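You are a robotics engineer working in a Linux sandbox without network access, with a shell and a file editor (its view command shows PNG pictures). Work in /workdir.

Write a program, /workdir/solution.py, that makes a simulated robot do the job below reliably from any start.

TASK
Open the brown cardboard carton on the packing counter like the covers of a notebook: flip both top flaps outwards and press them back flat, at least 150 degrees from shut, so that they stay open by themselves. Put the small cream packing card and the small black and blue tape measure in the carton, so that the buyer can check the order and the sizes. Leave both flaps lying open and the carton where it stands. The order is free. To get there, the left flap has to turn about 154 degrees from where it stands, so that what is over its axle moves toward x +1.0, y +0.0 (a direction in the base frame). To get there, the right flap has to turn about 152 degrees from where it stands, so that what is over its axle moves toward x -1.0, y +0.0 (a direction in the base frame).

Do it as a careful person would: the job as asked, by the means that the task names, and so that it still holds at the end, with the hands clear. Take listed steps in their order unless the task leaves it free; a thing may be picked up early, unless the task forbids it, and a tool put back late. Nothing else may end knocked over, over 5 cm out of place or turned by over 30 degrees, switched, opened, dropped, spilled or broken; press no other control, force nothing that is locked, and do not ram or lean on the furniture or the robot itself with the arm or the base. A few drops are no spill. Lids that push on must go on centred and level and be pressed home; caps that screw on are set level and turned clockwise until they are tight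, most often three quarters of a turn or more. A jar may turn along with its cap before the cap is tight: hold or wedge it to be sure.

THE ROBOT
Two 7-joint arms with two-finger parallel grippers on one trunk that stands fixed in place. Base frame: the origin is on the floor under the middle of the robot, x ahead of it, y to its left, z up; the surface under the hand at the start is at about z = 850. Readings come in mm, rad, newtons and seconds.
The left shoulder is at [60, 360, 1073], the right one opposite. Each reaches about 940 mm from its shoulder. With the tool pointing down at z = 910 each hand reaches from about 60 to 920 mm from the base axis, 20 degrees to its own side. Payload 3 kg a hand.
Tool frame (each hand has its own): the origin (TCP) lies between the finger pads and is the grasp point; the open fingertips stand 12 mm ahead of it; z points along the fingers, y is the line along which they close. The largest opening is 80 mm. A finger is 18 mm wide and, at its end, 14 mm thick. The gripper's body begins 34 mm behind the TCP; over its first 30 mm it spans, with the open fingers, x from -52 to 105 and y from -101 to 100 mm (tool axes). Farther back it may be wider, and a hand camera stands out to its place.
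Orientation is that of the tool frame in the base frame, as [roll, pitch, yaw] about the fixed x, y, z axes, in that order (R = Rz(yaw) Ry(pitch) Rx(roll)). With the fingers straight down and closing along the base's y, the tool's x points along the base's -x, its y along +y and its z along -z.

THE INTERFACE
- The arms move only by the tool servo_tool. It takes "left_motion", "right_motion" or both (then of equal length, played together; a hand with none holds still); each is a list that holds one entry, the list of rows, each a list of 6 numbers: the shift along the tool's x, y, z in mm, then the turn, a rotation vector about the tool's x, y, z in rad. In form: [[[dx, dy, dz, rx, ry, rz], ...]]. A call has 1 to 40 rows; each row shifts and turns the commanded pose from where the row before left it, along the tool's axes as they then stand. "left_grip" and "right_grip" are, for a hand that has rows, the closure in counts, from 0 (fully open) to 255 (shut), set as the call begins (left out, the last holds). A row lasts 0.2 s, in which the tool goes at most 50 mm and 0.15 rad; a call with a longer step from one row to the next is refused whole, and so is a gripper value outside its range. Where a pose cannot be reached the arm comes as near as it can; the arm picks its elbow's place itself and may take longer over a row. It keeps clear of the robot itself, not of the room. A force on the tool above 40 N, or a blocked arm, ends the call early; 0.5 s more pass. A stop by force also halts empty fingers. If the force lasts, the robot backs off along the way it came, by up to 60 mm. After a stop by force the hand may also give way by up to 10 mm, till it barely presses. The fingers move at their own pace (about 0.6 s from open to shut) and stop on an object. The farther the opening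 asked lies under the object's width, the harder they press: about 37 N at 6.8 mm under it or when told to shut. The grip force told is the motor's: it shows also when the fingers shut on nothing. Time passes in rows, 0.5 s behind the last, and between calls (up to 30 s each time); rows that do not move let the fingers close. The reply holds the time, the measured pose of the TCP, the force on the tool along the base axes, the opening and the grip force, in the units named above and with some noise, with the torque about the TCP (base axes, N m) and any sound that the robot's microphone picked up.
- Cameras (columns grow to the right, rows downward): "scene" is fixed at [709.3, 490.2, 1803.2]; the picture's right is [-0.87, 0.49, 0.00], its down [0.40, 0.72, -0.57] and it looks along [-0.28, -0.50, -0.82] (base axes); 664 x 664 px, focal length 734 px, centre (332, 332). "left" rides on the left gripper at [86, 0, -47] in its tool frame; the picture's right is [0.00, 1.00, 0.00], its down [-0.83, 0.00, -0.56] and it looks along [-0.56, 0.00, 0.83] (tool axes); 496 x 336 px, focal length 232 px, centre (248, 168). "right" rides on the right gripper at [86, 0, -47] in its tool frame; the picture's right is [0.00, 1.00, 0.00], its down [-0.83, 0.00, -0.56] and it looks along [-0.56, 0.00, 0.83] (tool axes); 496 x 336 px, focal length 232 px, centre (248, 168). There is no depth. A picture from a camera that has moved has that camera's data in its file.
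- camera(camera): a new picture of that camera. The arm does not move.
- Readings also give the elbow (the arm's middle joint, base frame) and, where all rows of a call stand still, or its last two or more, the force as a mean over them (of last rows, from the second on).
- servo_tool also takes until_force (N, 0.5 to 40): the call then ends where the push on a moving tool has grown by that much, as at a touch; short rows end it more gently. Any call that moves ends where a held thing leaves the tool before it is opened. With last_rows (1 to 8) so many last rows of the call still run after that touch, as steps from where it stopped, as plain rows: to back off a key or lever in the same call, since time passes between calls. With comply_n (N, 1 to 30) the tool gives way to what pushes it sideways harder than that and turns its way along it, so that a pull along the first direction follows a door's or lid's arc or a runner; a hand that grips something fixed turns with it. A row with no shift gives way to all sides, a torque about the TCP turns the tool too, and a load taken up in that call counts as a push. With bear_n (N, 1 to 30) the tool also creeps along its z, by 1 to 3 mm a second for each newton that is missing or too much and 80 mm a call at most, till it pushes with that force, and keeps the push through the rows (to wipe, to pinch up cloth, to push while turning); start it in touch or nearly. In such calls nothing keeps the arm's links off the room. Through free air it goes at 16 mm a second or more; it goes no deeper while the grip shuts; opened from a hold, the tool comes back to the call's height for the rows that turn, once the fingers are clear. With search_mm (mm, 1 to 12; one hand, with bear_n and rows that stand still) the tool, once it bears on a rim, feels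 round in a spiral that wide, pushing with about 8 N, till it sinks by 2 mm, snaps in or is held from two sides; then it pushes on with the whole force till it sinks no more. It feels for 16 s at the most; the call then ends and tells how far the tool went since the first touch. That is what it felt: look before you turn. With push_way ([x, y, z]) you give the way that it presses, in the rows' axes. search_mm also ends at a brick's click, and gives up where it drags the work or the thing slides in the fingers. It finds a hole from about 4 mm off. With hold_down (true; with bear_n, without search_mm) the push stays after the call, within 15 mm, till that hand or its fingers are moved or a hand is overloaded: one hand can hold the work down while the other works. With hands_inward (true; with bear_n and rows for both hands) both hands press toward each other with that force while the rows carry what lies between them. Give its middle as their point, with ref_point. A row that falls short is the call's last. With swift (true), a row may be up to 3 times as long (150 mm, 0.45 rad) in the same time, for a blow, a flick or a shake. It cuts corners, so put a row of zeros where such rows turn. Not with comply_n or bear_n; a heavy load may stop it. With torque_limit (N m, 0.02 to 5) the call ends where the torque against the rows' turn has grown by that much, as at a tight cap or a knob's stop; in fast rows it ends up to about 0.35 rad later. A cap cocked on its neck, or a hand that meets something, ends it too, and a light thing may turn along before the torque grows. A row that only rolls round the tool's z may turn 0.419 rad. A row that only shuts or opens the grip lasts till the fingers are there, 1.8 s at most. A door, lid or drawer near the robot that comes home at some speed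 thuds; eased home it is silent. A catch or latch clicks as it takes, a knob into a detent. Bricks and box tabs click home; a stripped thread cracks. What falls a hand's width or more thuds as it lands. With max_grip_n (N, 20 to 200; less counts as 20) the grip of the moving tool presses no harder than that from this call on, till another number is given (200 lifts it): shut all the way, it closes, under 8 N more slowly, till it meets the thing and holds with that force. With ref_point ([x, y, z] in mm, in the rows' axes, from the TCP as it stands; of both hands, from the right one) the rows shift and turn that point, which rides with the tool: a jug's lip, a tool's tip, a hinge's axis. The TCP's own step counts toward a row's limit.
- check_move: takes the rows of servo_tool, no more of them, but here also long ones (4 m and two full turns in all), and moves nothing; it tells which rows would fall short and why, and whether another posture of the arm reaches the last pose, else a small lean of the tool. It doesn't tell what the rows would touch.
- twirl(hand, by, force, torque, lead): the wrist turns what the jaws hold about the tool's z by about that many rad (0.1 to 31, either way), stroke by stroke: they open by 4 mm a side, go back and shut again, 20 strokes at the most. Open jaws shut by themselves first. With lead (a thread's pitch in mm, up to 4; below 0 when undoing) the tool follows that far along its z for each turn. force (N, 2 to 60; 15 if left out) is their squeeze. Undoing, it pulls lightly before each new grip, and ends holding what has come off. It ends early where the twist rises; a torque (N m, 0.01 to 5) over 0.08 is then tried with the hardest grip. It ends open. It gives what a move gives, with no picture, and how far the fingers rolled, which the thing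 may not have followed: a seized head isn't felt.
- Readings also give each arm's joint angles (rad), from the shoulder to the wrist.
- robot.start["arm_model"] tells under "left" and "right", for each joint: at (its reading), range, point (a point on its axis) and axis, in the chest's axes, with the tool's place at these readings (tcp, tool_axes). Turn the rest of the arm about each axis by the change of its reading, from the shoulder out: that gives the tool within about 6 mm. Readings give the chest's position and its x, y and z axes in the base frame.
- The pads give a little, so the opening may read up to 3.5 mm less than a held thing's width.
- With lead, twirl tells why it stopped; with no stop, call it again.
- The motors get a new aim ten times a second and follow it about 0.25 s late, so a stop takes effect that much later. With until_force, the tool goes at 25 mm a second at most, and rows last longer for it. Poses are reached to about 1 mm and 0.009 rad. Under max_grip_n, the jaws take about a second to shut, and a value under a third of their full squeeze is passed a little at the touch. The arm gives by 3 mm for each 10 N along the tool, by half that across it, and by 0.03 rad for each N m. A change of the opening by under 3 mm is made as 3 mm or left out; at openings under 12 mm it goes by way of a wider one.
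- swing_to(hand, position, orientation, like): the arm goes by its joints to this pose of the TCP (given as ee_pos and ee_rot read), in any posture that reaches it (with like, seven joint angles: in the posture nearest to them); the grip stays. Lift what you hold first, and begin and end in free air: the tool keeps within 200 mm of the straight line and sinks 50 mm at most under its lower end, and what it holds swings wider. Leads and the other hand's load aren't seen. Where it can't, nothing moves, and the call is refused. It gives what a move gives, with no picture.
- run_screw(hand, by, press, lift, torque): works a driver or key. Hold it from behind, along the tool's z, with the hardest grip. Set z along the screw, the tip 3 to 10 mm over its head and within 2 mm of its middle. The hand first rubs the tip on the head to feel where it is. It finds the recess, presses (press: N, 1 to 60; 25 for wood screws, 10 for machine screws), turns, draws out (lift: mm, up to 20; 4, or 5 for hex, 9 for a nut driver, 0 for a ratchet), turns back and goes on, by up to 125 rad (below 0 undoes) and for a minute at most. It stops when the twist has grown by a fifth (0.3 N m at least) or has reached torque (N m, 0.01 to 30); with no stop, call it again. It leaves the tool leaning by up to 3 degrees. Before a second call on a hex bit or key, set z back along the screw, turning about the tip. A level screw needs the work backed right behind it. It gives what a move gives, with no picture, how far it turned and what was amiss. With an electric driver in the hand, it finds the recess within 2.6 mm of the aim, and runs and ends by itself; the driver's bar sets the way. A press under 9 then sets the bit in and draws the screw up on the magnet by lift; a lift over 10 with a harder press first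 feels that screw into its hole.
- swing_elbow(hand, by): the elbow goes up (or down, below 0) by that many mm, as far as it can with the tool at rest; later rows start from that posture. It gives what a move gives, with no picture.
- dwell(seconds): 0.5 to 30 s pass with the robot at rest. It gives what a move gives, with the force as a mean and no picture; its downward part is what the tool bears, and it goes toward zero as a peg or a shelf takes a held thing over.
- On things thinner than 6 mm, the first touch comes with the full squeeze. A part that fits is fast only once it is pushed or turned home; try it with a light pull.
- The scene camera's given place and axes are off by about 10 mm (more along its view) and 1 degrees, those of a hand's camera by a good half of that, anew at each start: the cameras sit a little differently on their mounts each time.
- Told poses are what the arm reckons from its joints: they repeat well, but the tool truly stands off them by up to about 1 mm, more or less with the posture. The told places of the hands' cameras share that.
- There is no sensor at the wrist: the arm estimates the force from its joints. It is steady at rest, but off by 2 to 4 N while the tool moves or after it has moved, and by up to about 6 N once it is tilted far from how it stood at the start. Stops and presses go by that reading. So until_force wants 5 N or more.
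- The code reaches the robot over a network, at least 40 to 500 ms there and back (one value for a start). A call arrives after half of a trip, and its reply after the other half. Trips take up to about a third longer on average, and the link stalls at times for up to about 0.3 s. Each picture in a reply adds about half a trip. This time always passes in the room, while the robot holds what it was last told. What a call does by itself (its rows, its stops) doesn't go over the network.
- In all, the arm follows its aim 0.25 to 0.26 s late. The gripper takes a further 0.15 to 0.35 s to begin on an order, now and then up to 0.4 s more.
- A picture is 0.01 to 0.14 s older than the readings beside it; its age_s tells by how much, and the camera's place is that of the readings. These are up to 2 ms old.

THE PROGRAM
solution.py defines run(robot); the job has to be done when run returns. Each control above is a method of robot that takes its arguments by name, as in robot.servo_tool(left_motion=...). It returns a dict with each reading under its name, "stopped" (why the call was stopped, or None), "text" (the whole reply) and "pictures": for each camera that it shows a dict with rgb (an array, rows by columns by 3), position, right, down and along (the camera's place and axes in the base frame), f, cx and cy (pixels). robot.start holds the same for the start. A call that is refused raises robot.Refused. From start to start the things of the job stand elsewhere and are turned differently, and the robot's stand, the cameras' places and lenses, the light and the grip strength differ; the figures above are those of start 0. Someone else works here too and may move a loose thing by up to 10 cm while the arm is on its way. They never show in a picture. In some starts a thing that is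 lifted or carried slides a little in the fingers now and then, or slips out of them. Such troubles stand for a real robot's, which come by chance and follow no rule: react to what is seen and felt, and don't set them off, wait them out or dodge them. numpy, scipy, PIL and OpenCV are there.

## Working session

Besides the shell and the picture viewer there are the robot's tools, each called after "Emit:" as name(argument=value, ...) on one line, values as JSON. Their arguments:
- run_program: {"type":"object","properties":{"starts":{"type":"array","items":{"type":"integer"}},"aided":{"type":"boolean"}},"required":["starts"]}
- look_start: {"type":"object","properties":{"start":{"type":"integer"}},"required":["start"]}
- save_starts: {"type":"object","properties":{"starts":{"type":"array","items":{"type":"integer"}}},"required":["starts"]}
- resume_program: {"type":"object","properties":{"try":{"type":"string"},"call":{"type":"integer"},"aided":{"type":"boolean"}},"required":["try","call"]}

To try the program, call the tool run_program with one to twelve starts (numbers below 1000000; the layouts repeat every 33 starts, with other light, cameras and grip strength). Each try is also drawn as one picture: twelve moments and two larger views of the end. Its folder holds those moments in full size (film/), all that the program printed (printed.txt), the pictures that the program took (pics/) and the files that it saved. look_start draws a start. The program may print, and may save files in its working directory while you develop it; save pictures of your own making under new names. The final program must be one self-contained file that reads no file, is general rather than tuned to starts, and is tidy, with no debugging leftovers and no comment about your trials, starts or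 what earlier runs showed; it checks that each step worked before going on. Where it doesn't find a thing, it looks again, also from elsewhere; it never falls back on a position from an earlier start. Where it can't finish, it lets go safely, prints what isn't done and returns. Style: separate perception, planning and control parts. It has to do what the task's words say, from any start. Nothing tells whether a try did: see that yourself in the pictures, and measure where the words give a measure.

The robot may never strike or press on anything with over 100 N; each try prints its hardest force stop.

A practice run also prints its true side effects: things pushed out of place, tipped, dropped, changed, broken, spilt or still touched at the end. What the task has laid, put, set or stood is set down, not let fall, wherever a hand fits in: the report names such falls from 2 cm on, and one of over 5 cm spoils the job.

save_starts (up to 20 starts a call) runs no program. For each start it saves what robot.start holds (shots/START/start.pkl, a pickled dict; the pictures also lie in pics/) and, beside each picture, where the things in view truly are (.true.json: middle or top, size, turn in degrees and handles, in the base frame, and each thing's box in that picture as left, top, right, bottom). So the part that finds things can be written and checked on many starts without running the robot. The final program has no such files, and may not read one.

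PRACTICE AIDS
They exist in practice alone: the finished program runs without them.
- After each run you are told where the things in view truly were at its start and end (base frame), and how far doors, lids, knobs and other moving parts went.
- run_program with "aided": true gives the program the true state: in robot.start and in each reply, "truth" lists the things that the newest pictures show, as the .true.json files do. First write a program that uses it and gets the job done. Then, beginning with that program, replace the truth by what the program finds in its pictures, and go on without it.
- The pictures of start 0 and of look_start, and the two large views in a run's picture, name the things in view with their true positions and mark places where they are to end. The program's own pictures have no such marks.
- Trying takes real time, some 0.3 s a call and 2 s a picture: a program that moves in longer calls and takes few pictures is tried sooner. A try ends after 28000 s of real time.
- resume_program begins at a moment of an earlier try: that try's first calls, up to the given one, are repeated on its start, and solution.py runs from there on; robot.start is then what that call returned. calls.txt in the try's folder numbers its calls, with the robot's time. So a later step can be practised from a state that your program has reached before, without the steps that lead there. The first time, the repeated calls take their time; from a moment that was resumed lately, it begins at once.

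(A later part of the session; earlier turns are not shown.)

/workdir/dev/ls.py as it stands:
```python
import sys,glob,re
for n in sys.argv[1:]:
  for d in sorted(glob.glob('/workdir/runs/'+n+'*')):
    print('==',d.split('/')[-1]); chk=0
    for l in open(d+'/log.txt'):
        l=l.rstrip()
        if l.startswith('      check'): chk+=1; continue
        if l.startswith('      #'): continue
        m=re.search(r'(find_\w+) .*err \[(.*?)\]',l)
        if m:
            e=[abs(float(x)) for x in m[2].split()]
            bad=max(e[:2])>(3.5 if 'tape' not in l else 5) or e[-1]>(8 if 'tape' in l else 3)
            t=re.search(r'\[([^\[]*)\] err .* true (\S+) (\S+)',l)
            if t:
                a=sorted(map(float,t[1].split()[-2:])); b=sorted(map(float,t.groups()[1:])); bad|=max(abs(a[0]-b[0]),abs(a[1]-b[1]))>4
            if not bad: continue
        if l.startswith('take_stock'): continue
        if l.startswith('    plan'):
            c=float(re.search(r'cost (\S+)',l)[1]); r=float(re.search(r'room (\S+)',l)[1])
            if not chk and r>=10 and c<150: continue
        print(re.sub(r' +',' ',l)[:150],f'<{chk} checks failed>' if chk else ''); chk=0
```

Emit:
run_program(starts=[110,112,113,115,117,118,119,120,121,122,123,125], aided=true)

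```text
start 110: the program ran to its end; ended at 207 s after 132 calls; force stops 0; side effects: none; picture: runs/055_start110/film.png
truly, at the start (base frame, mm): left flap middle [600.0, -29.0, 952.0], turned to 10.8 degrees (shut 0.0, open 170.0); right flap middle [536.0, 77.0, 954.0], turned to 12.9 degrees (shut 0.0, open 170.0); packing card middle [460.0, -370.0, 850.0], turned -90.0 degrees; unsealed red-marked Brivenn t-shirt carton middle [568.0, 24.0, 895.0], turned 121.0 degrees; tape measure middle [558.0, 361.0, 883.0], turned -73.0 degrees; bagged t-shirt middle [565.0, 25.0, 917.0]; rubber stamp middle [630.0, -280.0, 889.0], turned -90.0 degrees; bagged t-shirt middle [568.0, 25.0, 892.0]; lid middle [850.0, 150.0, 1060.0], turned -90.0 degrees; bagged t-shirt middle [571.0, 26.0, 867.0]; ink pad middle [810.0, -270.0, 858.0], turned -90.0 degrees
truly, at the end (base frame, mm): left flap middle [657.0, -125.0, 953.0], turned to 167.3 degrees (shut 0.0, open 170.0); right flap middle [477.0, 175.0, 955.0], turned to 166.1 degrees (shut 0.0, open 170.0); packing card middle [427.0, -63.0, 888.0], turned -59.0 degrees; unsealed red-marked Brivenn t-shirt carton middle [567.0, 25.0, 895.0], turned 121.0 degrees; tape measure middle [688.0, 30.0, 961.0], turned -58.0 degrees; rubber stamp middle [630.0, -280.0, 889.0], turned -90.0 degrees
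truly, parts that move: left flap turns from 0 (shut) to 170 (open) degrees: 10.8 at the start, 10.8 to 167.3 on the way, 167.3 at the end; right flap turns from 0 (shut) to 170 (open) degrees: 12.9 at the start, 0.6 to 166.1 on the way, 166.1 at the end; cash box key turns from 0 (shut) to 90 (open) degrees: 0 at the start, 0 to 0 on the way, 0 at the end; cash box lid turns from 0 (shut) to 105 (open) degrees: -0 at the start, -0 to -0 on the way, -0 at the end; top packing counter drawer slides from 0 (shut) to 488 (open) mm: 0 at the start, 0 to 0 on the way, 0 at the end
Done.

start 112: the program ran to its end; ended at 282 s after 153 calls; force stops 0; side effects: none; picture: runs/055_start112/film.png
truly, at the start (base frame, mm): left flap middle [639.0, 32.0, 952.0], turned to 10.8 degrees (shut 0.0, open 170.0); right flap middle [518.0, 4.0, 954.0], turned to 12.9 degrees (shut 0.0, open 170.0); packing card middle [410.0, -370.0, 850.0], turned -90.0 degrees; unsealed red-marked Brivenn t-shirt carton middle [579.0, 18.0, 895.0], turned -167.0 degrees; tape measure middle [410.0, 377.0, 883.0], turned -135.0 degrees; lid middle [800.0, 150.0, 1060.0], turned -90.0 degrees; water bottle middle [800.0, 150.0, 956.0], turned -90.0 degrees; rubber stamp middle [580.0, -280.0, 889.0], turned -90.0 degrees; tumbler middle [800.0, 270.0, 896.0], turned -90.0 degrees; bagged t-shirt middle [578.0, 16.0, 917.0]; iron plug middle [885.0, 490.0, 1050.0], turned -90.0 degrees; bagged t-shirt middle [578.0, 18.0, 892.0]; ink pad middle [760.0, -270.0, 858.0], turned -90.0 degrees; pen pot middle [810.0, 410.0, 899.0], turned -90.0 degrees; cash box lid middle [741.0, -510.0, 913.0], turned to -0.0 degrees (shut 0.0, open 105.0); cash box key middle [656.0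, -509.0, 886.0], turned to 0.0 degrees (shut 0.0, open 90.0)
truly, at the end (base frame, mm): left flap middle [746.0, 59.0, 951.0], turned to 170.0 degrees (shut 0.0, open 170.0); right flap middle [406.0, -23.0, 956.0], turned to 165.1 degrees (shut 0.0, open 170.0); packing card middle [586.0, -149.0, 888.0], turned 14.0 degrees; unsealed red-marked Brivenn t-shirt carton middle [576.0, 18.0, 895.0], turned -167.0 degrees; tape measure middle [536.0, 174.0, 887.0], turned -166.0 degrees; rubber stamp middle [580.0, -280.0, 889.0], turned -90.0 degrees; lid middle [828.0, 151.0, 1060.0], turned -92.0 degrees
truly, parts that move: left flap turns from 0 (shut) to 170 (open) degrees: 10.8 at the start, 10.8 to 170 on the way, 170 at the end; right flap turns from 0 (shut) to 170 (open) degrees: 12.9 at the start, 0 to 165.1 on the way, 165.1 at the end; cash box lid turns from 0 (shut) to 105 (open) degrees: -0 at the start, -0 to -0 on the way, -0 at the end; cash box key turns from 0 (shut) to 90 (open) degrees: 0 at the start, 0 to 0 on the way, 0 at the end; top packing counter drawer slides from 0 (shut) to 488 (open) mm: 0 at the start, 0 to 0 on the way, 0 at the end
put the card in: the card is not where it was
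Done.

start 113: the program ran to its end; ended at 241 s after 161 calls; force stops 0; side effects: none; picture: runs/055_start113/film.png
truly, at the start (base frame, mm): left flap middle [706.0, 50.0, 952.0], turned to 10.8 degrees (shut 0.0, open 170.0); right flap middle [584.0, 26.0, 954.0], turned to 12.9 degrees (shut 0.0, open 170.0); packing card middle [510.0, -370.0, 850.0], turned -90.0 degrees; unsealed red-marked Brivenn t-shirt carton middle [645.0, 38.0, 895.0], turned -169.0 degrees; tape measure middle [501.0, 349.0, 883.0], turned 20.0 degrees; rubber stamp middle [680.0, -280.0, 889.0], turned -90.0 degrees; bagged t-shirt middle [644.0, 36.0, 917.0]; bagged t-shirt middle [644.0, 38.0, 892.0]; bagged t-shirt middle [645.0, 41.0, 867.0]; lid middle [900.0, 150.0, 1060.0], turned -90.0 degrees
truly, at the end (base frame, mm): left flap middle [815.0, 75.0, 953.0], turned to 167.6 degrees (shut 0.0, open 170.0); right flap middle [473.0, 2.0, 955.0], turned to 165.6 degrees (shut 0.0, open 170.0); packing card middle [671.0, -108.0, 890.0], turned -169.0 degrees; unsealed red-marked Brivenn t-shirt carton middle [644.0, 38.0, 895.0], turned -168.0 degrees; tape measure middle [609.0, 196.0, 887.0], turned 13.0 degrees; bagged t-shirt middle [643.0, 40.0, 917.0]; bagged t-shirt middle [644.0, 39.0, 892.0]; rubber stamp middle [680.0, -280.0, 889.0], turned -90.0 degrees; bagged t-shirt middle [644.0, 42.0, 867.0]; ink pad middle [860.0, -270.0, 858.0], turned -90.0 degrees; tape dispenser middle [910.0, -70.0, 886.0], turned -90.0 degrees; lid middle [900.0, 150.0, 1060.0], turned -90.0 degrees; water bottle middle [900.0, 150.0, 956.0], turned -90.0 degrees; cash box key middle [756.0, -509.0, 886.0], turned to 0.0 degrees (shut 0.0, open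 90.0); top packing counter drawer middle [613.0, 100.0, 662.0], slid to 0.0 (shut 0.0, open 488.0)
truly, parts that move: left flap turns from 0 (shut) to 170 (open) degrees: 10.8 at the start, 10.8 to 167.6 on the way, 167.6 at the end; right flap turns from 0 (shut) to 170 (open) degrees: 12.9 at the start, 0 to 165.6 on the way, 165.6 at the end; cash box key turns from 0 (shut) to 90 (open) degrees: 0 at the start, 0 to 0 on the way, 0 at the end; cash box lid turns from 0 (shut) to 105 (open) degrees: -0 at the start, -0 to -0 on the way, -0 at the end; top packing counter drawer slides from 0 (shut) to 488 (open) mm: 0 at the start, 0 to 0 on the way, 0 at the end
put the card in: the card is not where it was
stand back: the right hand fell short
stand back: the right hand fell short
stand back: the right hand fell short
Done.

start 115: the program ran to its end; ended at 189 s after 120 calls; force stops 0; side effects: none; picture: runs/055_start115/film.png
truly, at the start (base frame, mm): left flap middle [641.0, 60.0, 952.0], turned to 10.8 degrees (shut 0.0, open 170.0); right flap middle [517.0, 59.0, 954.0], turned to 12.9 degrees (shut 0.0, open 170.0); packing card middle [460.0, -270.0, 850.0], turned -90.0 degrees; unsealed red-marked Brivenn t-shirt carton middle [579.0, 59.0, 895.0], turned -180.0 degrees; tape measure middle [406.0, 470.0, 883.0], turned 2.0 degrees; lid middle [850.0, 250.0, 1060.0], turned -90.0 degrees; rubber stamp middle [630.0, -180.0, 889.0], turned -90.0 degrees; bagged t-shirt middle [577.0, 57.0, 917.0]; water bottle middle [850.0, 250.0, 956.0], turned -90.0 degrees; calculator middle [470.0, -470.0, 860.0], turned -98.0 degrees; cash box key middle [706.0, -409.0, 886.0], turned to 0.0 degrees (shut 0.0, open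 90.0)
truly, at the end (base frame, mm): left flap middle [751.0, 60.0, 953.0], turned to 167.6 degrees (shut 0.0, open 170.0); right flap middle [401.0, 58.0, 955.0], turned to 165.4 degrees (shut 0.0, open 170.0); packing card middle [545.0, -107.0, 889.0], turned 1.0 degrees; unsealed red-marked Brivenn t-shirt carton middle [576.0, 59.0, 895.0], turned -180.0 degrees; tape measure middle [575.0, 222.0, 887.0], turned 1.0 degrees; lid middle [850.0, 250.0, 1060.0], turned -90.0 degrees; rubber stamp middle [630.0, -180.0, 889.0], turned -90.0 degrees
truly, parts that move: left flap turns from 0 (shut) to 170 (open) degrees: 10.8 at the start, 10.8 to 167.6 on the way, 167.6 at the end; right flap turns from 0 (shut) to 170 (open) degrees: 12.9 at the start, -0 to 165.4 on the way, 165.4 at the end; cash box key turns from 0 (shut) to 90 (open) degrees: 0 at the start, 0 to 0 on the way, 0 at the end; cash box lid turns from 0 (shut) to 105 (open) degrees: -0 at the start, -0 to -0 on the way, -0 at the end; top packing counter drawer slides from 0 (shut) to 488 (open) mm: 0 at the start, 0 to 0 on the way, 0 at the end
Done.

start 117: the program ran to its end; ended at 255 s after 138 calls; force stops 0; side effects: none; picture: runs/055_start117/film.png
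truly, at the start (base frame, mm): left flap middle [673.0, 3.0, 952.0], turned to 10.8 degrees (shut 0.0, open 170.0); right flap middle [549.0, 9.0, 954.0], turned to 12.9 degrees (shut 0.0, open 170.0); packing card middle [460.0, -420.0, 850.0], turned -90.0 degrees; unsealed red-marked Brivenn t-shirt carton middle [611.0, 6.0, 895.0], turned 177.0 degrees; tape measure middle [704.0, 320.0, 883.0], turned -60.0 degrees; rubber stamp middle [630.0, -330.0, 889.0], turned -90.0 degrees; bagged t-shirt middle [609.0, 4.0, 917.0]; bagged t-shirt middle [610.0, 7.0, 892.0]; ink pad middle [810.0, -320.0, 858.0], turned -90.0 degrees; cash box key middle [706.0, -559.0, 886.0], turned to 0.0 degrees (shut 0.0, open 90.0); lid middle [850.0, 100.0, 1060.0], turned -90.0 degrees; bagged t-shirt middle [611.0, 9.0, 867.0]; cash box lid middle [791.0, -560.0, 913.0], turned to -0.0 degrees (shut 0.0, open 105.0); cash box middle [790.0, -560.0, 880.0], turned 90.0 degrees
truly, at the end (base frame, mm): left flap middle [784.0, -2.0, 951.0], turned to 170.0 degrees (shut 0.0, open 170.0); right flap middle [434.0, 15.0, 955.0], turned to 165.7 degrees (shut 0.0, open 170.0); packing card middle [611.0, -147.0, 892.0], turned -4.0 degrees; unsealed red-marked Brivenn t-shirt carton middle [608.0, 7.0, 895.0], turned 177.0 degrees; tape measure middle [617.0, 170.0, 887.0], turned 175.0 degrees; rubber stamp middle [630.0, -330.0, 889.0], turned -90.0 degrees
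truly, parts that move: left flap turns from 0 (shut) to 170 (open) degrees: 10.8 at the start, 10.8 to 170 on the way, 170 at the end; right flap turns from 0 (shut) to 170 (open) degrees: 12.9 at the start, -0 to 165.7 on the way, 165.7 at the end; cash box key turns from 0 (shut) to 90 (open) degrees: 0 at the start, 0 to 0 on the way, 0 at the end; cash box lid turns from 0 (shut) to 105 (open) degrees: -0 at the start, -0 to -0 on the way, -0 at the end; iron heat dial turns from 0 (shut) to 270 (open) degrees: 0 at the start, 0 to 0 on the way, 0 at the end; top packing counter drawer slides from 0 (shut) to 488 (open) mm: 0 at the start, 0 to 0 on the way, 0 at the end
Done.

start 118: the program ran to its end; ended at 205 s after 120 calls; force stops 0; side effects: none; picture: runs/055_start118/film.png
truly, at the start (base frame, mm): left flap middle [754.0, 123.0, 952.0], turned to 10.8 degrees (shut 0.0, open 170.0); right flap middle [633.0, 95.0, 954.0], turned to 12.9 degrees (shut 0.0, open 170.0); packing card middle [560.0, -320.0, 850.0], turned -90.0 degrees; unsealed red-marked Brivenn t-shirt carton middle [694.0, 109.0, 895.0], turned -167.0 degrees; tape measure middle [519.0, 441.0, 883.0], turned -16.0 degrees; rubber stamp middle [730.0, -230.0, 889.0], turned -90.0 degrees; bagged t-shirt middle [693.0, 107.0, 917.0]
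truly, at the end (base frame, mm): left flap middle [861.0, 150.0, 951.0], turned to 170.0 degrees (shut 0.0, open 170.0); right flap middle [521.0, 67.0, 956.0], turned to 164.8 degrees (shut 0.0, open 170.0); packing card middle [627.0, 245.0, 890.0], turned 14.0 degrees; unsealed red-marked Brivenn t-shirt carton middle [690.0, 108.0, 895.0], turned -166.0 degrees; tape measure middle [729.0, -49.0, 887.0], turned 14.0 degrees
truly, parts that move: left flap turns from 0 (shut) to 170 (open) degrees: 10.8 at the start, 10.8 to 170 on the way, 170 at the end; right flap turns from 0 (shut) to 170 (open) degrees: 12.9 at the start, -0 to 164.8 on the way, 164.8 at the end; top packing counter drawer slides from 0 (shut) to 488 (open) mm: 0 at the start, 0 to 0 on the way, 0 at the end; cash box key turns from 0 (shut) to 90 (open) degrees: 0 at the start, 0 to 0 on the way, 0 at the end; cash box lid turns from 0 (shut) to 105 (open) degrees: -0 at the start, -0 to -0 on the way, -0 at the end
Done.

start 119: the program ran to its end; ended at 268 s after 163 calls; force stops 0; side effects: none; picture: runs/055_start119/film.png
truly, at the start (base frame, mm): left flap middle [572.0, 121.0, 952.0], turned to 10.8 degrees (shut 0.0, open 170.0); right flap middle [453.0, 85.0, 954.0], turned to 12.9 degrees (shut 0.0, open 170.0); packing card middle [410.0, -370.0, 850.0], turned -90.0 degrees; unsealed red-marked Brivenn t-shirt carton middle [513.0, 103.0, 895.0], turned -163.0 degrees; tape measure middle [530.0, 385.0, 883.0], turned 165.0 degrees; bagged t-shirt middle [512.0, 100.0, 917.0]; lid middle [800.0, 150.0, 1060.0], turned -90.0 degrees; rubber stamp middle [580.0, -280.0, 889.0], turned -90.0 degrees
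truly, at the end (base frame, mm): left flap middle [678.0, 154.0, 952.0], turned to 168.8 degrees (shut 0.0, open 170.0); right flap middle [343.0, 53.0, 955.0], turned to 166.2 degrees (shut 0.0, open 170.0); packing card middle [550.0, -46.0, 892.0], turned 18.0 degrees; unsealed red-marked Brivenn t-shirt carton middle [511.0, 103.0, 895.0], turned -163.0 degrees; tape measure middle [464.0, 259.0, 887.0], turned 17.0 degrees
truly, parts that move: left flap turns from 0 (shut) to 170 (open) degrees: 10.8 at the start, 10.8 to 168.8 on the way, 168.8 at the end; right flap turns from 0 (shut) to 170 (open) degrees: 12.9 at the start, -0 to 166.2 on the way, 166.2 at the end; cash box key turns from 0 (shut) to 90 (open) degrees: 0 at the start, 0 to 0 on the way, 0 at the end; cash box lid turns from 0 (shut) to 105 (open) degrees: -0 at the start, -0 to -0 on the way, -0 at the end; iron heat dial turns from 0 (shut) to 270 (open) degrees: 0 at the start, 0 to 0 on the way, 0 at the end; top packing counter drawer slides from 0 (shut) to 488 (open) mm: 0 at the start, 0 to 0 on the way, 0 at the end
put the card in: the card is not where it was
Done.

start 120: the program ran to its end; ended at 232 s after 132 calls; force stops 0; side effects: none; picture: runs/055_start120/film.png
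truly, at the start (base frame, mm): left flap middle [621.0, 96.0, 952.0], turned to 10.8 degrees (shut 0.0, open 170.0); right flap middle [503.0, 60.0, 954.0], turned to 12.9 degrees (shut 0.0, open 170.0); packing card middle [410.0, -320.0, 850.0], turned -90.0 degrees; unsealed red-marked Brivenn t-shirt carton middle [562.0, 78.0, 895.0], turned -163.0 degrees; tape measure middle [440.0, 401.0, 883.0], turned -117.0 degrees; bagged t-shirt middle [561.0, 75.0, 917.0]; lid middle [800.0, 200.0, 1060.0], turned -90.0 degrees; bagged t-shirt middle [561.0, 78.0, 892.0]; rubber stamp middle [580.0, -230.0, 889.0], turned -90.0 degrees; bagged t-shirt middle [561.0, 81.0, 867.0]; water bottle middle [800.0, 200.0, 956.0], turned -90.0 degrees
truly, at the end (base frame, mm): left flap middle [723.0, 127.0, 951.0], turned to 170.0 degrees (shut 0.0, open 170.0); right flap middle [390.0, 27.0, 961.0], turned to 160.0 degrees (shut 0.0, open 170.0); packing card middle [600.0, -73.0, 892.0], turned 18.0 degrees; unsealed red-marked Brivenn t-shirt carton middle [555.0, 77.0, 895.0], turned -163.0 degrees; tape measure middle [507.0, 232.0, 887.0], turned -165.0 degrees; rubber stamp middle [580.0, -230.0, 889.0], turned -90.0 degrees; lid middle [800.0, 200.0, 1060.0], turned -90.0 degrees
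truly, parts that move: left flap turns from 0 (shut) to 170 (open) degrees: 10.8 at the start, 10.8 to 170 on the way, 170 at the end; right flap turns from 0 (shut) to 170 (open) degrees: 12.9 at the start, 0 to 166.3 on the way, 160 at the end; cash box key turns from 0 (shut) to 90 (open) degrees: 0 at the start, 0 to 0 on the way, 0 at the end; cash box lid turns from 0 (shut) to 105 (open) degrees: -0 at the start, -0 to -0 on the way, -0 at the end; top packing counter drawer slides from 0 (shut) to 488 (open) mm: 0 at the start, 0 to 0 on the way, 0 at the end
Done.

start 121: the program ran to its end; ended at 227 s after 138 calls; force stops 0; side effects: none; picture: runs/055_start121/film.png
truly, at the start (base frame, mm): left flap middle [668.0, 113.0, 952.0], turned to 10.8 degrees (shut 0.0, open 170.0); right flap middle [552.0, 159.0, 954.0], turned to 12.9 degrees (shut 0.0, open 170.0); packing card middle [460.0, -370.0, 850.0], turned -90.0 degrees; unsealed red-marked Brivenn t-shirt carton middle [610.0, 136.0, 895.0], turned 159.0 degrees; tape measure middle [385.0, 332.0, 883.0], turned 132.0 degrees; bagged t-shirt middle [608.0, 135.0, 917.0]
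truly, at the end (base frame, mm): left flap middle [771.0, 72.0, 954.0], turned to 167.0 degrees (shut 0.0, open 170.0); right flap middle [446.0, 201.0, 954.0], turned to 166.3 degrees (shut 0.0, open 170.0); packing card middle [542.0, -15.0, 888.0], turned -22.0 degrees; unsealed red-marked Brivenn t-shirt carton middle [609.0, 136.0, 895.0], turned 158.0 degrees; tape measure middle [704.0, 214.0, 961.0], turned 159.0 degrees; rubber stamp middle [630.0, -280.0, 889.0], turned -90.0 degrees
truly, parts that move: left flap turns from 0 (shut) to 170 (open) degrees: 10.8 at the start, 10.8 to 167 on the way, 167 at the end; right flap turns from 0 (shut) to 170 (open) degrees: 12.9 at the start, -0 to 166.3 on the way, 166.3 at the end; iron heat dial turns from 0 (shut) to 270 (open) degrees: 0 at the start, 0 to 0 on the way, 0 at the end; top packing counter drawer slides from 0 (shut) to 488 (open) mm: 0 at the start, 0 to 0 on the way, 0 at the end; cash box key turns from 0 (shut) to 90 (open) degrees: 0 at the start, 0 to 0 on the way, 0 at the end; cash box lid turns from 0 (shut) to 105 (open) degrees: -0 at the start, -0 to -0 on the way, -0 at the end
Done.

start 122: the program ran to its end; ended at 379 s after 456 calls; force stops 0; side effects: none; picture: runs/055_start122/film.png
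truly, at the start (base frame, mm): left flap middle [727.0, -15.0, 952.0], turned to 10.8 degrees (shut 0.0, open 170.0); right flap middle [669.0, 95.0, 954.0], turned to 12.9 degrees (shut 0.0, open 170.0); packing card middle [610.0, -420.0, 850.0], turned -90.0 degrees; unsealed red-marked Brivenn t-shirt carton middle [698.0, 40.0, 895.0], turned 118.0 degrees; tape measure middle [807.0, 304.0, 883.0], turned -58.0 degrees; bagged t-shirt middle [695.0, 41.0, 917.0]; bagged t-shirt middle [698.0, 41.0, 892.0]; bagged t-shirt middle [701.0, 41.0, 867.0]; rubber stamp middle [780.0, -330.0, 889.0], turned -90.0 degrees
truly, at the end (base frame, mm): left flap middle [780.0, -116.0, 955.0], turned to 166.2 degrees (shut 0.0, open 170.0); right flap middle [616.0, 193.0, 953.0], turned to 168.3 degrees (shut 0.0, open 170.0); packing card middle [556.0, -43.0, 888.0], turned -62.0 degrees; unsealed red-marked Brivenn t-shirt carton middle [698.0, 38.0, 895.0], turned 118.0 degrees; tape measure middle [808.0, 303.0, 883.0], turned -57.0 degrees
truly, parts that move: left flap turns from 0 (shut) to 170 (open) degrees: 10.8 at the start, 3 to 166.2 on the way, 166.2 at the end; right flap turns from 0 (shut) to 170 (open) degrees: 12.9 at the start, 12.9 to 168.3 on the way, 168.3 at the end; top packing counter drawer slides from 0 (shut) to 488 (open) mm: 0 at the start, 0 to 0 on the way, 0 at the end; cash box key turns from 0 (shut) to 90 (open) degrees: 0 at the start, 0 to 0 on the way, 0 at the end; cash box lid turns from 0 (shut) to 105 (open) degrees: -0 at the start, -0 to -0 on the way, -0 at the end
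put the tape measure in: there is no room for the hand, or no arm reaches
put the tape measure in: there is no room for the hand, or no arm reaches
stand back: the left hand fell short
stand back: the left hand fell short
stand back: the left hand fell short
put the tape measure in: the tape is not where it was
put the tape measure in: there is no room for the hand, or no arm reaches
put the tape measure in: there is no room for the hand, or no arm reaches
put the tape measure in: there is no room for the hand, or no arm reaches
put the tape measure in: there is no room for the hand, or no arm reaches
put the tape measure in: there is no room for the hand, or no arm reaches
Not done: put the tape measure in

start 123: the program ran to its end; ended at 255 s after 138 calls; force stops 0; side effects: none; picture: runs/055_start123/film.png
truly, at the start (base frame, mm): left flap middle [696.0, 40.0, 952.0], turned to 10.8 degrees (shut 0.0, open 170.0); right flap middle [573.0, 56.0, 954.0], turned to 12.9 degrees (shut 0.0, open 170.0); packing card middle [460.0, -320.0, 850.0], turned -90.0 degrees; unsealed red-marked Brivenn t-shirt carton middle [635.0, 48.0, 895.0], turned 173.0 degrees; tape measure middle [429.0, 395.0, 883.0], turned 21.0 degrees; lid middle [850.0, 200.0, 1060.0], turned -90.0 degrees; rubber stamp middle [630.0, -230.0, 889.0], turned -90.0 degrees; bagged t-shirt middle [633.0, 46.0, 917.0]; bagged t-shirt middle [634.0, 49.0, 892.0]; water bottle middle [850.0, 200.0, 956.0], turned -90.0 degrees; bagged t-shirt middle [636.0, 51.0, 867.0]
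truly, at the end (base frame, mm): left flap middle [804.0, 27.0, 951.0], turned to 170.0 degrees (shut 0.0, open 170.0); right flap middle [457.0, 71.0, 957.0], turned to 164.1 degrees (shut 0.0, open 170.0); packing card middle [577.0, -112.0, 889.0], turned -7.0 degrees; unsealed red-marked Brivenn t-shirt carton middle [630.0, 49.0, 895.0], turned 173.0 degrees; tape measure middle [650.0, 209.0, 887.0], turned -7.0 degrees; lid middle [857.0, 241.0, 1060.0], turned -90.0 degrees; rubber stamp middle [630.0, -230.0, 889.0], turned -90.0 degrees
truly, parts that move: left flap turns from 0 (shut) to 170 (open) degrees: 10.8 at the start, 10.8 to 170 on the way, 170 at the end; right flap turns from 0 (shut) to 170 (open) degrees: 12.9 at the start, -0 to 164.1 on the way, 164.1 at the end; cash box key turns from 0 (shut) to 90 (open) degrees: 0 at the start, 0 to 0 on the way, 0 at the end; cash box lid turns from 0 (shut) to 105 (open) degrees: -0 at the start, -0 to -0 on the way, -0 at the end; top packing counter drawer slides from 0 (shut) to 488 (open) mm: 0 at the start, 0 to 0 on the way, 0 at the end
Done.

start 125: the program ran to its end; ended at 214 s after 135 calls; force stops 0; side effects: none; picture: runs/055_start125/film.png
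truly, at the start (base frame, mm): left flap middle [532.0, 100.0, 952.0], turned to 10.8 degrees (shut 0.0, open 170.0); right flap middle [408.0, 100.0, 954.0], turned to 12.9 degrees (shut 0.0, open 170.0); packing card middle [360.0, -320.0, 850.0], turned -90.0 degrees; unsealed red-marked Brivenn t-shirt carton middle [470.0, 100.0, 895.0], turned -180.0 degrees; tape measure middle [424.0, 371.0, 883.0], turned 163.0 degrees; rubber stamp middle [530.0, -230.0, 889.0], turned -90.0 degrees; lid middle [750.0, 200.0, 1060.0], turned -90.0 degrees; ink pad middle [710.0, -220.0, 858.0], turned -90.0 degrees; bagged t-shirt middle [468.0, 98.0, 917.0]; cash box lid middle [691.0, -460.0, 913.0], turned to -0.0 degrees (shut 0.0, open 105.0); bagged t-shirt middle [469.0, 101.0, 892.0]; tape dispenser middle [760.0, -20.0, 886.0], turned -90.0 degrees; cash box key middle [606.0, -459.0, 886.0], turned to 0.0 degrees (shut 0.0, open 90.0)
truly, at the end (base frame, mm): left flap middle [643.0, 100.0, 952.0], turned to 169.1 degrees (shut 0.0, open 170.0); right flap middle [293.0, 100.0, 955.0], turned to 166.0 degrees (shut 0.0, open 170.0); packing card middle [462.0, -65.0, 888.0], turned 0.0 degrees; unsealed red-marked Brivenn t-shirt carton middle [468.0, 100.0, 895.0], turned -180.0 degrees; tape measure middle [468.0, 263.0, 887.0], turned -180.0 degrees; rubber stamp middle [530.0, -230.0, 889.0], turned -90.0 degrees
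truly, parts that move: left flap turns from 0 (shut) to 170 (open) degrees: 10.8 at the start, 10.8 to 169.1 on the way, 169.1 at the end; right flap turns from 0 (shut) to 170 (open) degrees: 12.9 at the start, -0 to 166 on the way, 166 at the end; cash box lid turns from 0 (shut) to 105 (open) degrees: -0 at the start, -0 to -0 on the way, -0 at the end; cash box key turns from 0 (shut) to 90 (open) degrees: 0 at the start, 0 to 0 on the way, 0 at the end; iron heat dial turns from 0 (shut) to 270 (open) degrees: 0 at the start, 0 to 0 on the way, 0 at the end; top packing counter drawer slides from 0 (shut) to 488 (open) mm: 0 at the start, 0 to 0 on the way, 0 at the end
put the tape measure in: it has slipped out of the fingers
Done.
```

```bash
cd /workdir && for s in 110 121; do grep -n "find_tape\|^put_\|^open_\|plan\|SETB" runs/055_start$s/log.txt | cut -c1-150 | head -32; done; python3 dev/ls.py 055_start122 | grep -v find_bottle | head -50
```

```text
4:    [3] find_tape 12 [558.8 362.  883.5] 105 True err [ 0.8  1.   0.5 -1.9] 7.9s
5:open_flap 1
6:    plan right [ 469.9  -16.6 1083.2] z [0.26, -0.43, -0.87] cost 51 room 9 open 0 8.8s
9:    plan right [ 470.   -16.6 1083.2] z [0.26, -0.43, -0.87] cost 51 room 9 open 0 0.7s
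20:    [6] find_tape 2 [559.4 362.3 883.5] 106 True err [ 1.4  1.3  0.5 -1.5] 0.3s
23:put_tape
24:    plan left [559.4 362.3 967. ] z [-0.0, -0.0, -1.0] cost 366 room 40 open 80 2.6s
26:    [9] find_tape 1 [558.2 361.2 883.5] 107 True err [ 0.2  0.2  0.5 -0.3] 0.1s
27:    plan left [558.2 361.2 967. ] z [-0.0, -0.0, -1.0] cost 365 room 40 open 80 1.6s
30:    [10] find_tape 1 [558.5 361.1 883.5] 107 True err [ 0.5  0.1  0.5 -0.4] 0.1s
33:    plan left [ 688.    28.6 1041. ] z [0.0, 0.0, -1.0] cost 345 room 16 open 80 0.4s
39:    [11] find_tape 1 [688.4  28.  962.5] 119 True err [-1.6 -2.   1.5 -3. ] 0.1s
44:    [13] find_tape 2 [700.   37.7 945. ] 103 False err [ 10.    7.7 -16.  -19.3] 1.0s
47:open_flap -1
48:    plan left [ 490.7  -50.5 1066. ] z [-0.27, 0.42, -0.87] cost 63 room 29 open 0 1.0s
51:    plan left [ 489.9  -50.1 1066. ] z [-0.26, 0.42, -0.87] cost 63 room 29 open 0 0.6s
62:    [18] find_tape 2 [699.3  38.2 945. ] 93 False err [ 11.3   8.2 -16.  -29.4] 0.1s
65:put_card
66:    plan right [ 313.8 -479.1  939.4] z [0.57, 0.72, -0.4] cost 38 room 6 open 80 4.4s
67:    plan right [ 464.  -369.1  968.4] z [-0.26, 0.0, -0.97] cost 44 room 19 open 80 0.9s
70:    plan right [ 463.9 -369.7  968.4] z [-0.26, 0.0, -0.97] cost 44 room 20 open 80 0.9s
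79:    plan right [ 404.1 -410.1  969.4] z [-0.5, 0.01, -0.87] cost 0 room 23 open 80 0.4s
82:    plan right [ 403.8 -410.2  969.4] z [-0.5, 0.01, -0.87] cost 0 room 23 open 80 0.4s
91:    plan right [ 384.8 -419.2  969.4] z [-0.5, 0.01, -0.87] cost 0 room 23 open 80 0.3s
94:    plan right [ 384.7 -419.   969.4] z [-0.5, 0.0, -0.87] cost 0 room 23 open 80 0.4s
103:    plan right [ 315.3 -478.5  939.4] z [0.57, 0.72, -0.4] cost 27 room 5 open 80 0.4s
111:    plan right [ 551.1   51.7 1060. ] z [-0.03, 0.92, -0.4] cost 0 room 29 open 0 0.6s
115:    plan right [ 445.2  -72.6 1050.5] z [-0.21, 0.49, -0.84] cost 142 room 7 open 13 1.6s
129:    [34] find_tape 2 [699.6  38.8 945. ] 101 False err [ 11.6   8.8 -16.  -21.3] 0.1s
4:    [3] find_tape 12 [384.7 333.2 883.5] 130 True err [-0.3  1.2  0.5 -2.3] 1.2s
6:    plan left [ 791.5  165.8 1091.5] z [0.84, -0.22, -0.5] cost 3 room 36 open 80 7.5s
9:    plan left [ 791.6  165.5 1091.5] z [0.84, -0.22, -0.5] cost 3 room 36 open 80 0.3s
23:    [8] find_tape 2 [385.  333.9 883.5] 131 True err [-0.   1.9  0.5 -1.3] 0.2s
26:open_flap 1
27:    plan right [ 583.2  108.4 1082.8] z [0.47, -0.18, -0.87] cost 48 room 40 open 0 3.5s
30:    plan right [ 582.5  110.2 1082.8] z [0.47, -0.18, -0.87] cost 48 room 40 open 0 0.5s
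41:    [13] find_tape 2 [385.  333.9 883.5] 131 True err [-0.   1.9  0.5 -0.9] 0.2s
44:put_tape
45:    plan left [385.  333.9 967. ] z [-0.0, -0.0, -1.0] cost 360 room 40 open 80 2.2s
47:    [16] find_tape 1 [383.9 332.3 883.5] 131 True err [-1.1  0.3  0.5 -1. ] 0.1s
48:    plan left [383.9 332.3 967. ] z [-0.0, -0.0, -1.0] cost 361 room 40 open 80 1.9s
51:    [17] find_tape 1 [384.8 332.6 883.5] 132 True err [-0.2  0.6  0.5  0.1] 0.1s
54:    plan left [ 704.7  210.2 1041. ] z [0.0, 0.0, -1.0] cost 348 room 16 open 80 0.2s
60:    [18] find_tape 1 [704.5 211.5 962.5] 160 True err [-1.5 -1.5  1.5 -0.2] 0.1s
65:    [20] find_tape 2 [705.4 216.3 962.5] 162 True err [-0.6  3.3  1.5  1.5] 1.7s
68:open_flap -1
69:    plan left [ 619.5   94.  1066. ] z [-0.47, 0.18, -0.87] cost 32 room 27 open 0 1.5s
72:    plan left [ 618.    95.2 1066. ] z [-0.47, 0.18, -0.87] cost 32 room 26 open 0 0.7s
83:    [25] find_tape 2 [710.8 209.5 945. ] 67 False err [  6.8  -3.5 -16.   86.6] 0.9s
86:put_card
87:    plan right [ 314.1 -134.1  939.4] z [0.71, -0.5, -0.5] cost 83 room 23 open 80 6.2s
88:    plan right [ 482.7 -370.2  969.4] z [-0.5, 0.0, -0.87] cost 0 room 18 open 80 1.1s
91:    plan right [ 482.1 -369.7  969.4] z [-0.5, -0.0, -0.87] cost 0 room 19 open 80 1.2s
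100:    plan right [ 388.  -209.9  969.4] z [-0.5, -0.02, -0.87] cost 0 room 38 open 80 0.4s
103:    plan right [ 388.2 -209.9  969.4] z [-0.5, -0.02, -0.87] cost 0 room 38 open 80 0.3s
112:    plan right [ 315.3 -135.2  939.4] z [0.71, -0.5, -0.5] cost 47 room 22 open 80 0.5s
120:    plan right [ 581.   146.9 1060. ] z [0.86, 0.14, -0.5] cost 0 room 40 open 0 0.5s
124:    plan right [ 532.8   -0.8 1048.4] z [0.29, -0.02, -0.96] cost 134 room 8 open 13 1.7s
138:    [38] find_tape 2 [714.4 211.4 945. ] 312 False err [ 10.4  -2.6 -16.  -26.8] 0.8s
== 055_start122
open_flap -1 
open_flap 1 
put_tape 
 SETBACK there is no room for the hand, or no arm reaches <40 checks failed>
put_tape 
 plan left [820.2 309.7 973.4] z [-0.18, -0.1, -0.98] cost 302 room 3 open 80 2.0s 
 SETBACK there is no room for the hand, or no arm reaches <17 checks failed>
 [21] find_card 2 None 0.6s 
put_tape 
 plan left [819.9 312.6 973.4] z [-0.17, -0.11, -0.98] cost 303 room 3 open 80 2.6s 
 plan left [819.5 312.6 973.4] z [-0.17, -0.12, -0.98] cost 303 room 3 open 80 2.5s 
 [24] find_tape 1 None 0.3s 
 SETBACK the tape is not where it was 
put_tape 
 plan left [820.1 309.8 973.4] z [-0.18, -0.1, -0.98] cost 303 room 3 open 80 2.6s 
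 plan left [819.1 312.8 973.4] z [-0.17, -0.12, -0.98] cost 300 room 5 open 80 2.0s 
 [30] find_tape 1 None 0.3s 
 SETBACK there is no room for the hand, or no arm reaches <38 checks failed>
put_card 
 [42] held seen [ 689. 102.4 1042.1] 1018.4 true ([688.0, 101.0, 1043.0], 1020.0) 
 plan right [ 571.2 -51.8 1049.5] z [-0.06, 0.28, -0.96] cost 150 room 9 open 13 1.9s 
 card before [565.0, -31.0, 907.0] 85 [857.0, 956.0] 
 card after [566.0, -38.0, 892.0] 81 [854.0, 929.0] 
 card out [556.0, -43.0, 888.0] 62 [854.0, 922.0] 
put_tape 
 plan left [820.6 310.4 969.4] z [-0.18, -0.1, -0.98] cost 269 room 0 open 80 1.2s 
 plan left [819.8 313.6 973.4] z [-0.17, -0.12, -0.98] cost 297 room 5 open 80 1.3s 
 [48] find_tape 1 None 0.3s 
 SETBACK there is no room for the hand, or no arm reaches <36 checks failed>
put_tape 
 plan left [820.6 310.4 969.4] z [-0.18, -0.1, -0.98] cost 271 room 1 open 80 1.2s 
 plan left [819.4 313.6 973.4] z [-0.17, -0.12, -0.98] cost 299 room 5 open 80 1.1s 
 [53] find_tape 1 None 0.2s 
 SETBACK there is no room for the hand, or no arm reaches <36 checks failed>
put_tape 
 plan left [819.8 310.8 969.4] z [-0.18, -0.1, -0.98] cost 271 room 0 open 80 1.4s 
 plan left [818.9 313.6 973.4] z [-0.17, -0.12, -0.98] cost 299 room 5 open 80 1.1s 
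 [58] find_tape 1 None 0.4s 
 SETBACK there is no room for the hand, or no arm reaches <36 checks failed>
put_tape 
 plan left [820.7 310.9 969.4] z [-0.18, -0.1, -0.98] cost 274 room 1 open 80 1.5s 
 plan left [819.5 313.9 973.4] z [-0.17, -0.12, -0.98] cost 302 room 5 open 80 0.9s 
 [63] find_tape 1 None 0.2s 
 SETBACK there is no room for the hand, or no arm reaches <35 checks failed>
END {'all': 453, 'servo_tool': 123, 'camera': 60, 'check_move': 273} 673s 
```

```bash
cd /workdir && grep -n "" runs/055_start122/log.txt | sed -n '1,8p;44,56p;86,135p' | cut -c1-190; cat dev/t5.py | head -30
```

```text
1:    [0] find_carton 12 [698.4  40.  -62.3  10.6  12.9] err [ 0.4  0.  -0.3] true 10.8 12.9 0.8s
2:    [1] find_bottle 12 [1000.4  100.2] true None 0.3s
3:    [2] find_card 12 [ 610.6 -420.2  850.5] -0  err [ 0.6 -0.2  0.5 -0.1] 1.3s
4:    [3] find_tape 12 [807.4 303.1 883.5] 122 True err [ 0.4 -0.9  0.5 -0.4] 8.4s
5:open_flap -1
6:    plan right [ 674.6   10.1 1087.8] z [-0.23, 0.44, -0.87] cost 83 room 40 open 0 12.2s
7:      #17  35.6 r 22 [ 673.5    9.9 1087.9] F [1.0, -2.8, -0.9] w 0.0 q [ 0.5  0.6 -0.2  1.3  0.6  1.4  1.3] ez 1295.0 
8:    [4] find_carton 1 [697.1  39.4 -62.3  10.6  12.9] err [-0.9 -0.6 -0.3] true 10.8 12.9 0.1s
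44:      check row 5: the arm is stretched; short by 59.0 mm and 0.192 rad; no clear posture reaches the 
45:      check row 4: joint 7 at its end (1 is at the shoulder); short by 33.0 mm and 0.349 rad; no clear
46:      check row 5: the arm is stretched; short by 61.0 mm and 0.192 rad; no clear posture reaches the 
47:      check row 4: joint 7 at its end (1 is at the shoulder); short by 33.0 mm and 0.349 rad; no clear
48:      check row 5: the arm is stretched; short by 51.0 mm and 0.192 rad; no clear posture reaches the 
49:      check row 5: joint 7 at its end (1 is at the shoulder); short by 112.0 mm and 1.152 rad; no clea
50:      check row 5: the arm is stretched; short by 57.0 mm and 0.192 rad; no clear posture reaches the 
51:      check row 4: joint 7 at its end (1 is at the shoulder); short by 32.0 mm and 0.367 rad; no clear
52:      check row 5: the arm is stretched; short by 51.0 mm and 0.192 rad; no clear posture reaches the 
53:      check row 5: joint 7 at its end (1 is at the shoulder); short by 111.0 mm and 1.169 rad; no clea
54:      check row 5: the arm is stretched; short by 51.0 mm and 0.192 rad; no clear posture reaches the 
55:      check row 5: joint 7 at its end (1 is at the shoulder); short by 113.0 mm and 1.152 rad; no clea
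56:      check row 4: the arm is stretched; short by 27.0 mm and 0.087 rad; no clear posture reaches the 
86:    [16] find_card 2 [ 610.6 -419.7  850.5] -0  err [ 0.6  0.3  0.5 -0.4] 0.1s
87:    [17] find_bottle 2 [1002.9   97. ] true ([1000.0, 100.0, 956.0], 0) 0.1s
88:put_tape
89:    plan left [820.2 309.7 973.4] z [-0.18, -0.1, -0.98] cost 302 room 3 open 80 2.0s
90:      #89  89.3 l 14 [819.4 311.3 974.3] F [2.6, 0.1, -0.6] w 80.0 q [ 0.   1.1 -0.1  0.5  0.1  1.7  0.5] ez 1127.9 
91:    [18] find_tape 1 [806.8 303.5 883.5] 123 True err [-0.2 -0.5  0.5  1.4] 0.2s
92:      check row 1: the arm is stretched; short by 3.0 mm and 0.105 rad; another posture of the arm rea
93:      check row 1: the arm is stretched; short by 5.0 mm and 0.105 rad; another posture of the arm rea
94:      check row 1: the arm is stretched; short by 15.0 mm and 0.175 rad; no clear posture reaches the 
95:      check row 1: the arm is stretched; short by 13.0 mm and 0.175 rad; no clear posture reaches the 
96:      check row 1: the arm is stretched; short by 17.0 mm and 0.175 rad; no clear posture reaches the 
97:      check row 1: the arm is stretched; short by 33.0 mm and 0.0 rad; no clear posture reaches the la
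98:      check row 1: the arm is stretched; short by 33.0 mm and 0.0 rad; no clear posture reaches the la
99:      check row 1: the arm is stretched; short by 36.0 mm and 0.0 rad; no clear posture reaches the la
100:      check row 1: the arm is stretched; short by 36.0 mm and 0.0 rad; no clear posture reaches the la
101:      check row 1: the arm is stretched; short by 29.0 mm and 0.0 rad; no clear posture reaches the la
102:      check row 1: the arm is stretched; short by 29.0 mm and 0.0 rad; no clear posture reaches the la
103:      check row 2: the arm is stretched; short by 10.0 mm and 0.105 rad; no clear posture reaches the 
104:      check row 1: the arm is stretched; short by 20.0 mm and 0.0 rad; no clear posture reaches the la
105:      check row 2: the arm is stretched; short by 10.0 mm and 0.105 rad; no clear posture reaches the 
106:      check row 1: the arm is stretched; short by 24.0 mm and 0.0 rad; no clear posture reaches the la
107:      check row 2: the arm is stretched; short by 9.0 mm and 0.105 rad; no clear posture reaches the l
108:      check row 1: the arm is stretched; short by 28.0 mm and 0.0 rad; no clear posture reaches the la
109:  SETBACK there is no room for the hand, or no arm reaches
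110:      #108  93.4 l 7 [819.4 311.2 974.3] F [2.7, 0.2, -0.6] w 80.0 q [ 0.   1.1 -0.1  0.5  0.1  1.7  0.5] ez 1127.9 
111:      #109  94.2 l 7 [819.2 311.1 977.5] F [1.9, 0.2, -0.4] w 80.0 q [ 0.   1.1 -0.   0.5  0.1  1.7  0.5] ez 1132.1 
112:      #110  95.0 l 6 [818.8 312.1 982.2] F [2.3, 0.2, -1.1] w 80.0 q [ 0.   1.1 -0.   0.5  0.1  1.7  0.5] ez 1132.1 
113:      #111  96.8 l 3 [818.8 311.7 982. ] F [2.5, 0.5, -0.5] w 0.0 q [ 0.   1.1 -0.   0.5  0.1  1.7  0.5] ez 1132.1 
114:take_stock
115:    [19] find_carton 2 [698.7  38.3 -61.9 166.8 166.6] err [0.7 0.3 0.1] true 166.1 168.2 0.2s
116:    [20] find_tape 2 [806.9 304.  883.5] 123 True err [-0.1 -0.   0.5  1.3] 0.5s
117:    [21] find_card 2 None 0.6s
118:    [22] find_bottle 2 None 0.1s
119:put_tape
120:    plan left [819.9 312.6 973.4] z [-0.17, -0.11, -0.98] cost 303 room 3 open 80 2.6s
121:      #115 100.6 l 1 [819.5 312.5 973.3] F [0.6, 0.0, -1.0] w 80.0 q [0.  1.1 0.1 0.6 0.1 1.6 0.6] ez 1148.2 
122:    [23] find_tape 1 [806.5 303.9 883.5] 124 True err [-0.5 -0.1  0.5  1.7] 0.3s
123:    plan left [819.5 312.6 973.4] z [-0.17, -0.12, -0.98] cost 303 room 3 open 80 2.5s
124:      #118 103.2 l 1 [819.5 312.4 973.7] F [0.3, 0.1, -0.8] w 80.0 q [0.  1.1 0.1 0.6 0.1 1.6 0.6] ez 1148.2 
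125:      #119 106.8 l 6 [806.7 304.2 900.6] F [1.5, 0.5, 0.2] w 80.0 q [0.  1.  0.1 0.9 0.1 1.4 0.6] ez 1178.0 
126:    [24] find_tape 1 None 0.3s
127:  SETBACK the tape is not where it was
128:      #121 109.2 l 7 [809.9 306.  978.8] F [1.4, 0.0, -1.2] w 80.0 q [0.  1.  0.1 0.8 0.1 1.6 0.6] ez 1181.0 
129:      #123 114.0 l 19 [ 533.1  334.  1300.8] F [0.8, 1.1, 0.1] w 80.0 q [-0.  -0.3  0.1  1.8  0.   1.5 -0.9] ez 1399.0 
130:      #124 116.0 l 3 [ 533.1  333.9 1300.8] F [0.8, 0.9, 0.0] w 0.0 q [-0.  -0.3  0.1  1.8  0.   1.5 -0.9] ez 1399.0 
131:take_stock
132:    [25] find_carton 2 [698.7  38.8 -62.  167.1 168.4] err [0.7 0.8 0. ] true 166.1 168.2 0.2s
133:    [26] find_tape 2 [806.4 302.4 883.5] 118 True err [-0.6 -1.6  0.5 -3.7] 0.2s
134:    [27] find_card 2 [ 610.7 -419.8  850.5] -0  err [ 0.7  0.2  0.5 -0.1] 0.1s
135:    [28] find_bottle 2 [1002.7   93.9] true ([1000.0, 100.0, 956.0], 0) 0.1s
# offline planning on recorded surveys
exec(open('/workdir/dev/rp.py').read())
SH={'left':np.array([60,360,1073.]),'right':np.array([60,-360,1073.])}
def scene_of(d):
    R=recs(d); i=[k for k,r in enumerate(R) if r['fn']=='find_card'][0]
    vs,a,r=get(d,i); s0=a[0]; sc=Scene(s0.edge,s0.wall,s0.carton,SH,set()); sc.tape=unplain([q for q in R if q['fn']=='find_tape' and q['res']][0]['res']); sc.card=unplain(r['res'])
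    sc.clutter=columns_under(foreign(find_clutter(vs,sc.edge,sc.wall),sc)); sc.marks=foreign(find_marks([v.without(sc.carton.hulls()) for v in vs],sc.edge,sc.wall),sc)
    return sc
if __name__=='__main__':
  for d in sys.argv[1:]:
    sc=scene_of(d)
    t=time.time(); print(d,'hinders',[round(hinders_tape(sc,s)) for s in (1,-1)],'flaps',[round(best_price(sc,flap_plans(sc,s))) for s in (1,-1)],'%.1f'%(time.time()-t))
    sc.carton=sc.carton.with_angle(1,FLAP_FLAT).with_angle(-1,FLAP_FLAT); t=time.time()
    ps=sorted((p for p in card_stations(sc) if p.room>0),key=lambda p:price(sc,p))
    for p in ps[:1]: print('   ',p.hand,'shift %.0f skew %.0f price %.0f room %.0f track %d %.0f reach %.0f'%(p.goal[0].y-sc.card.y,np.degrees(p.goal[1]),price(sc,p),p.room,len(card_track(sc,p.goal[0])[0]),card_track(sc,p.goal[0])[1],min(wrist_distance(q,SH[p.hand]) for q in p.path)),'%.1fs'%(time.time()-t))
```

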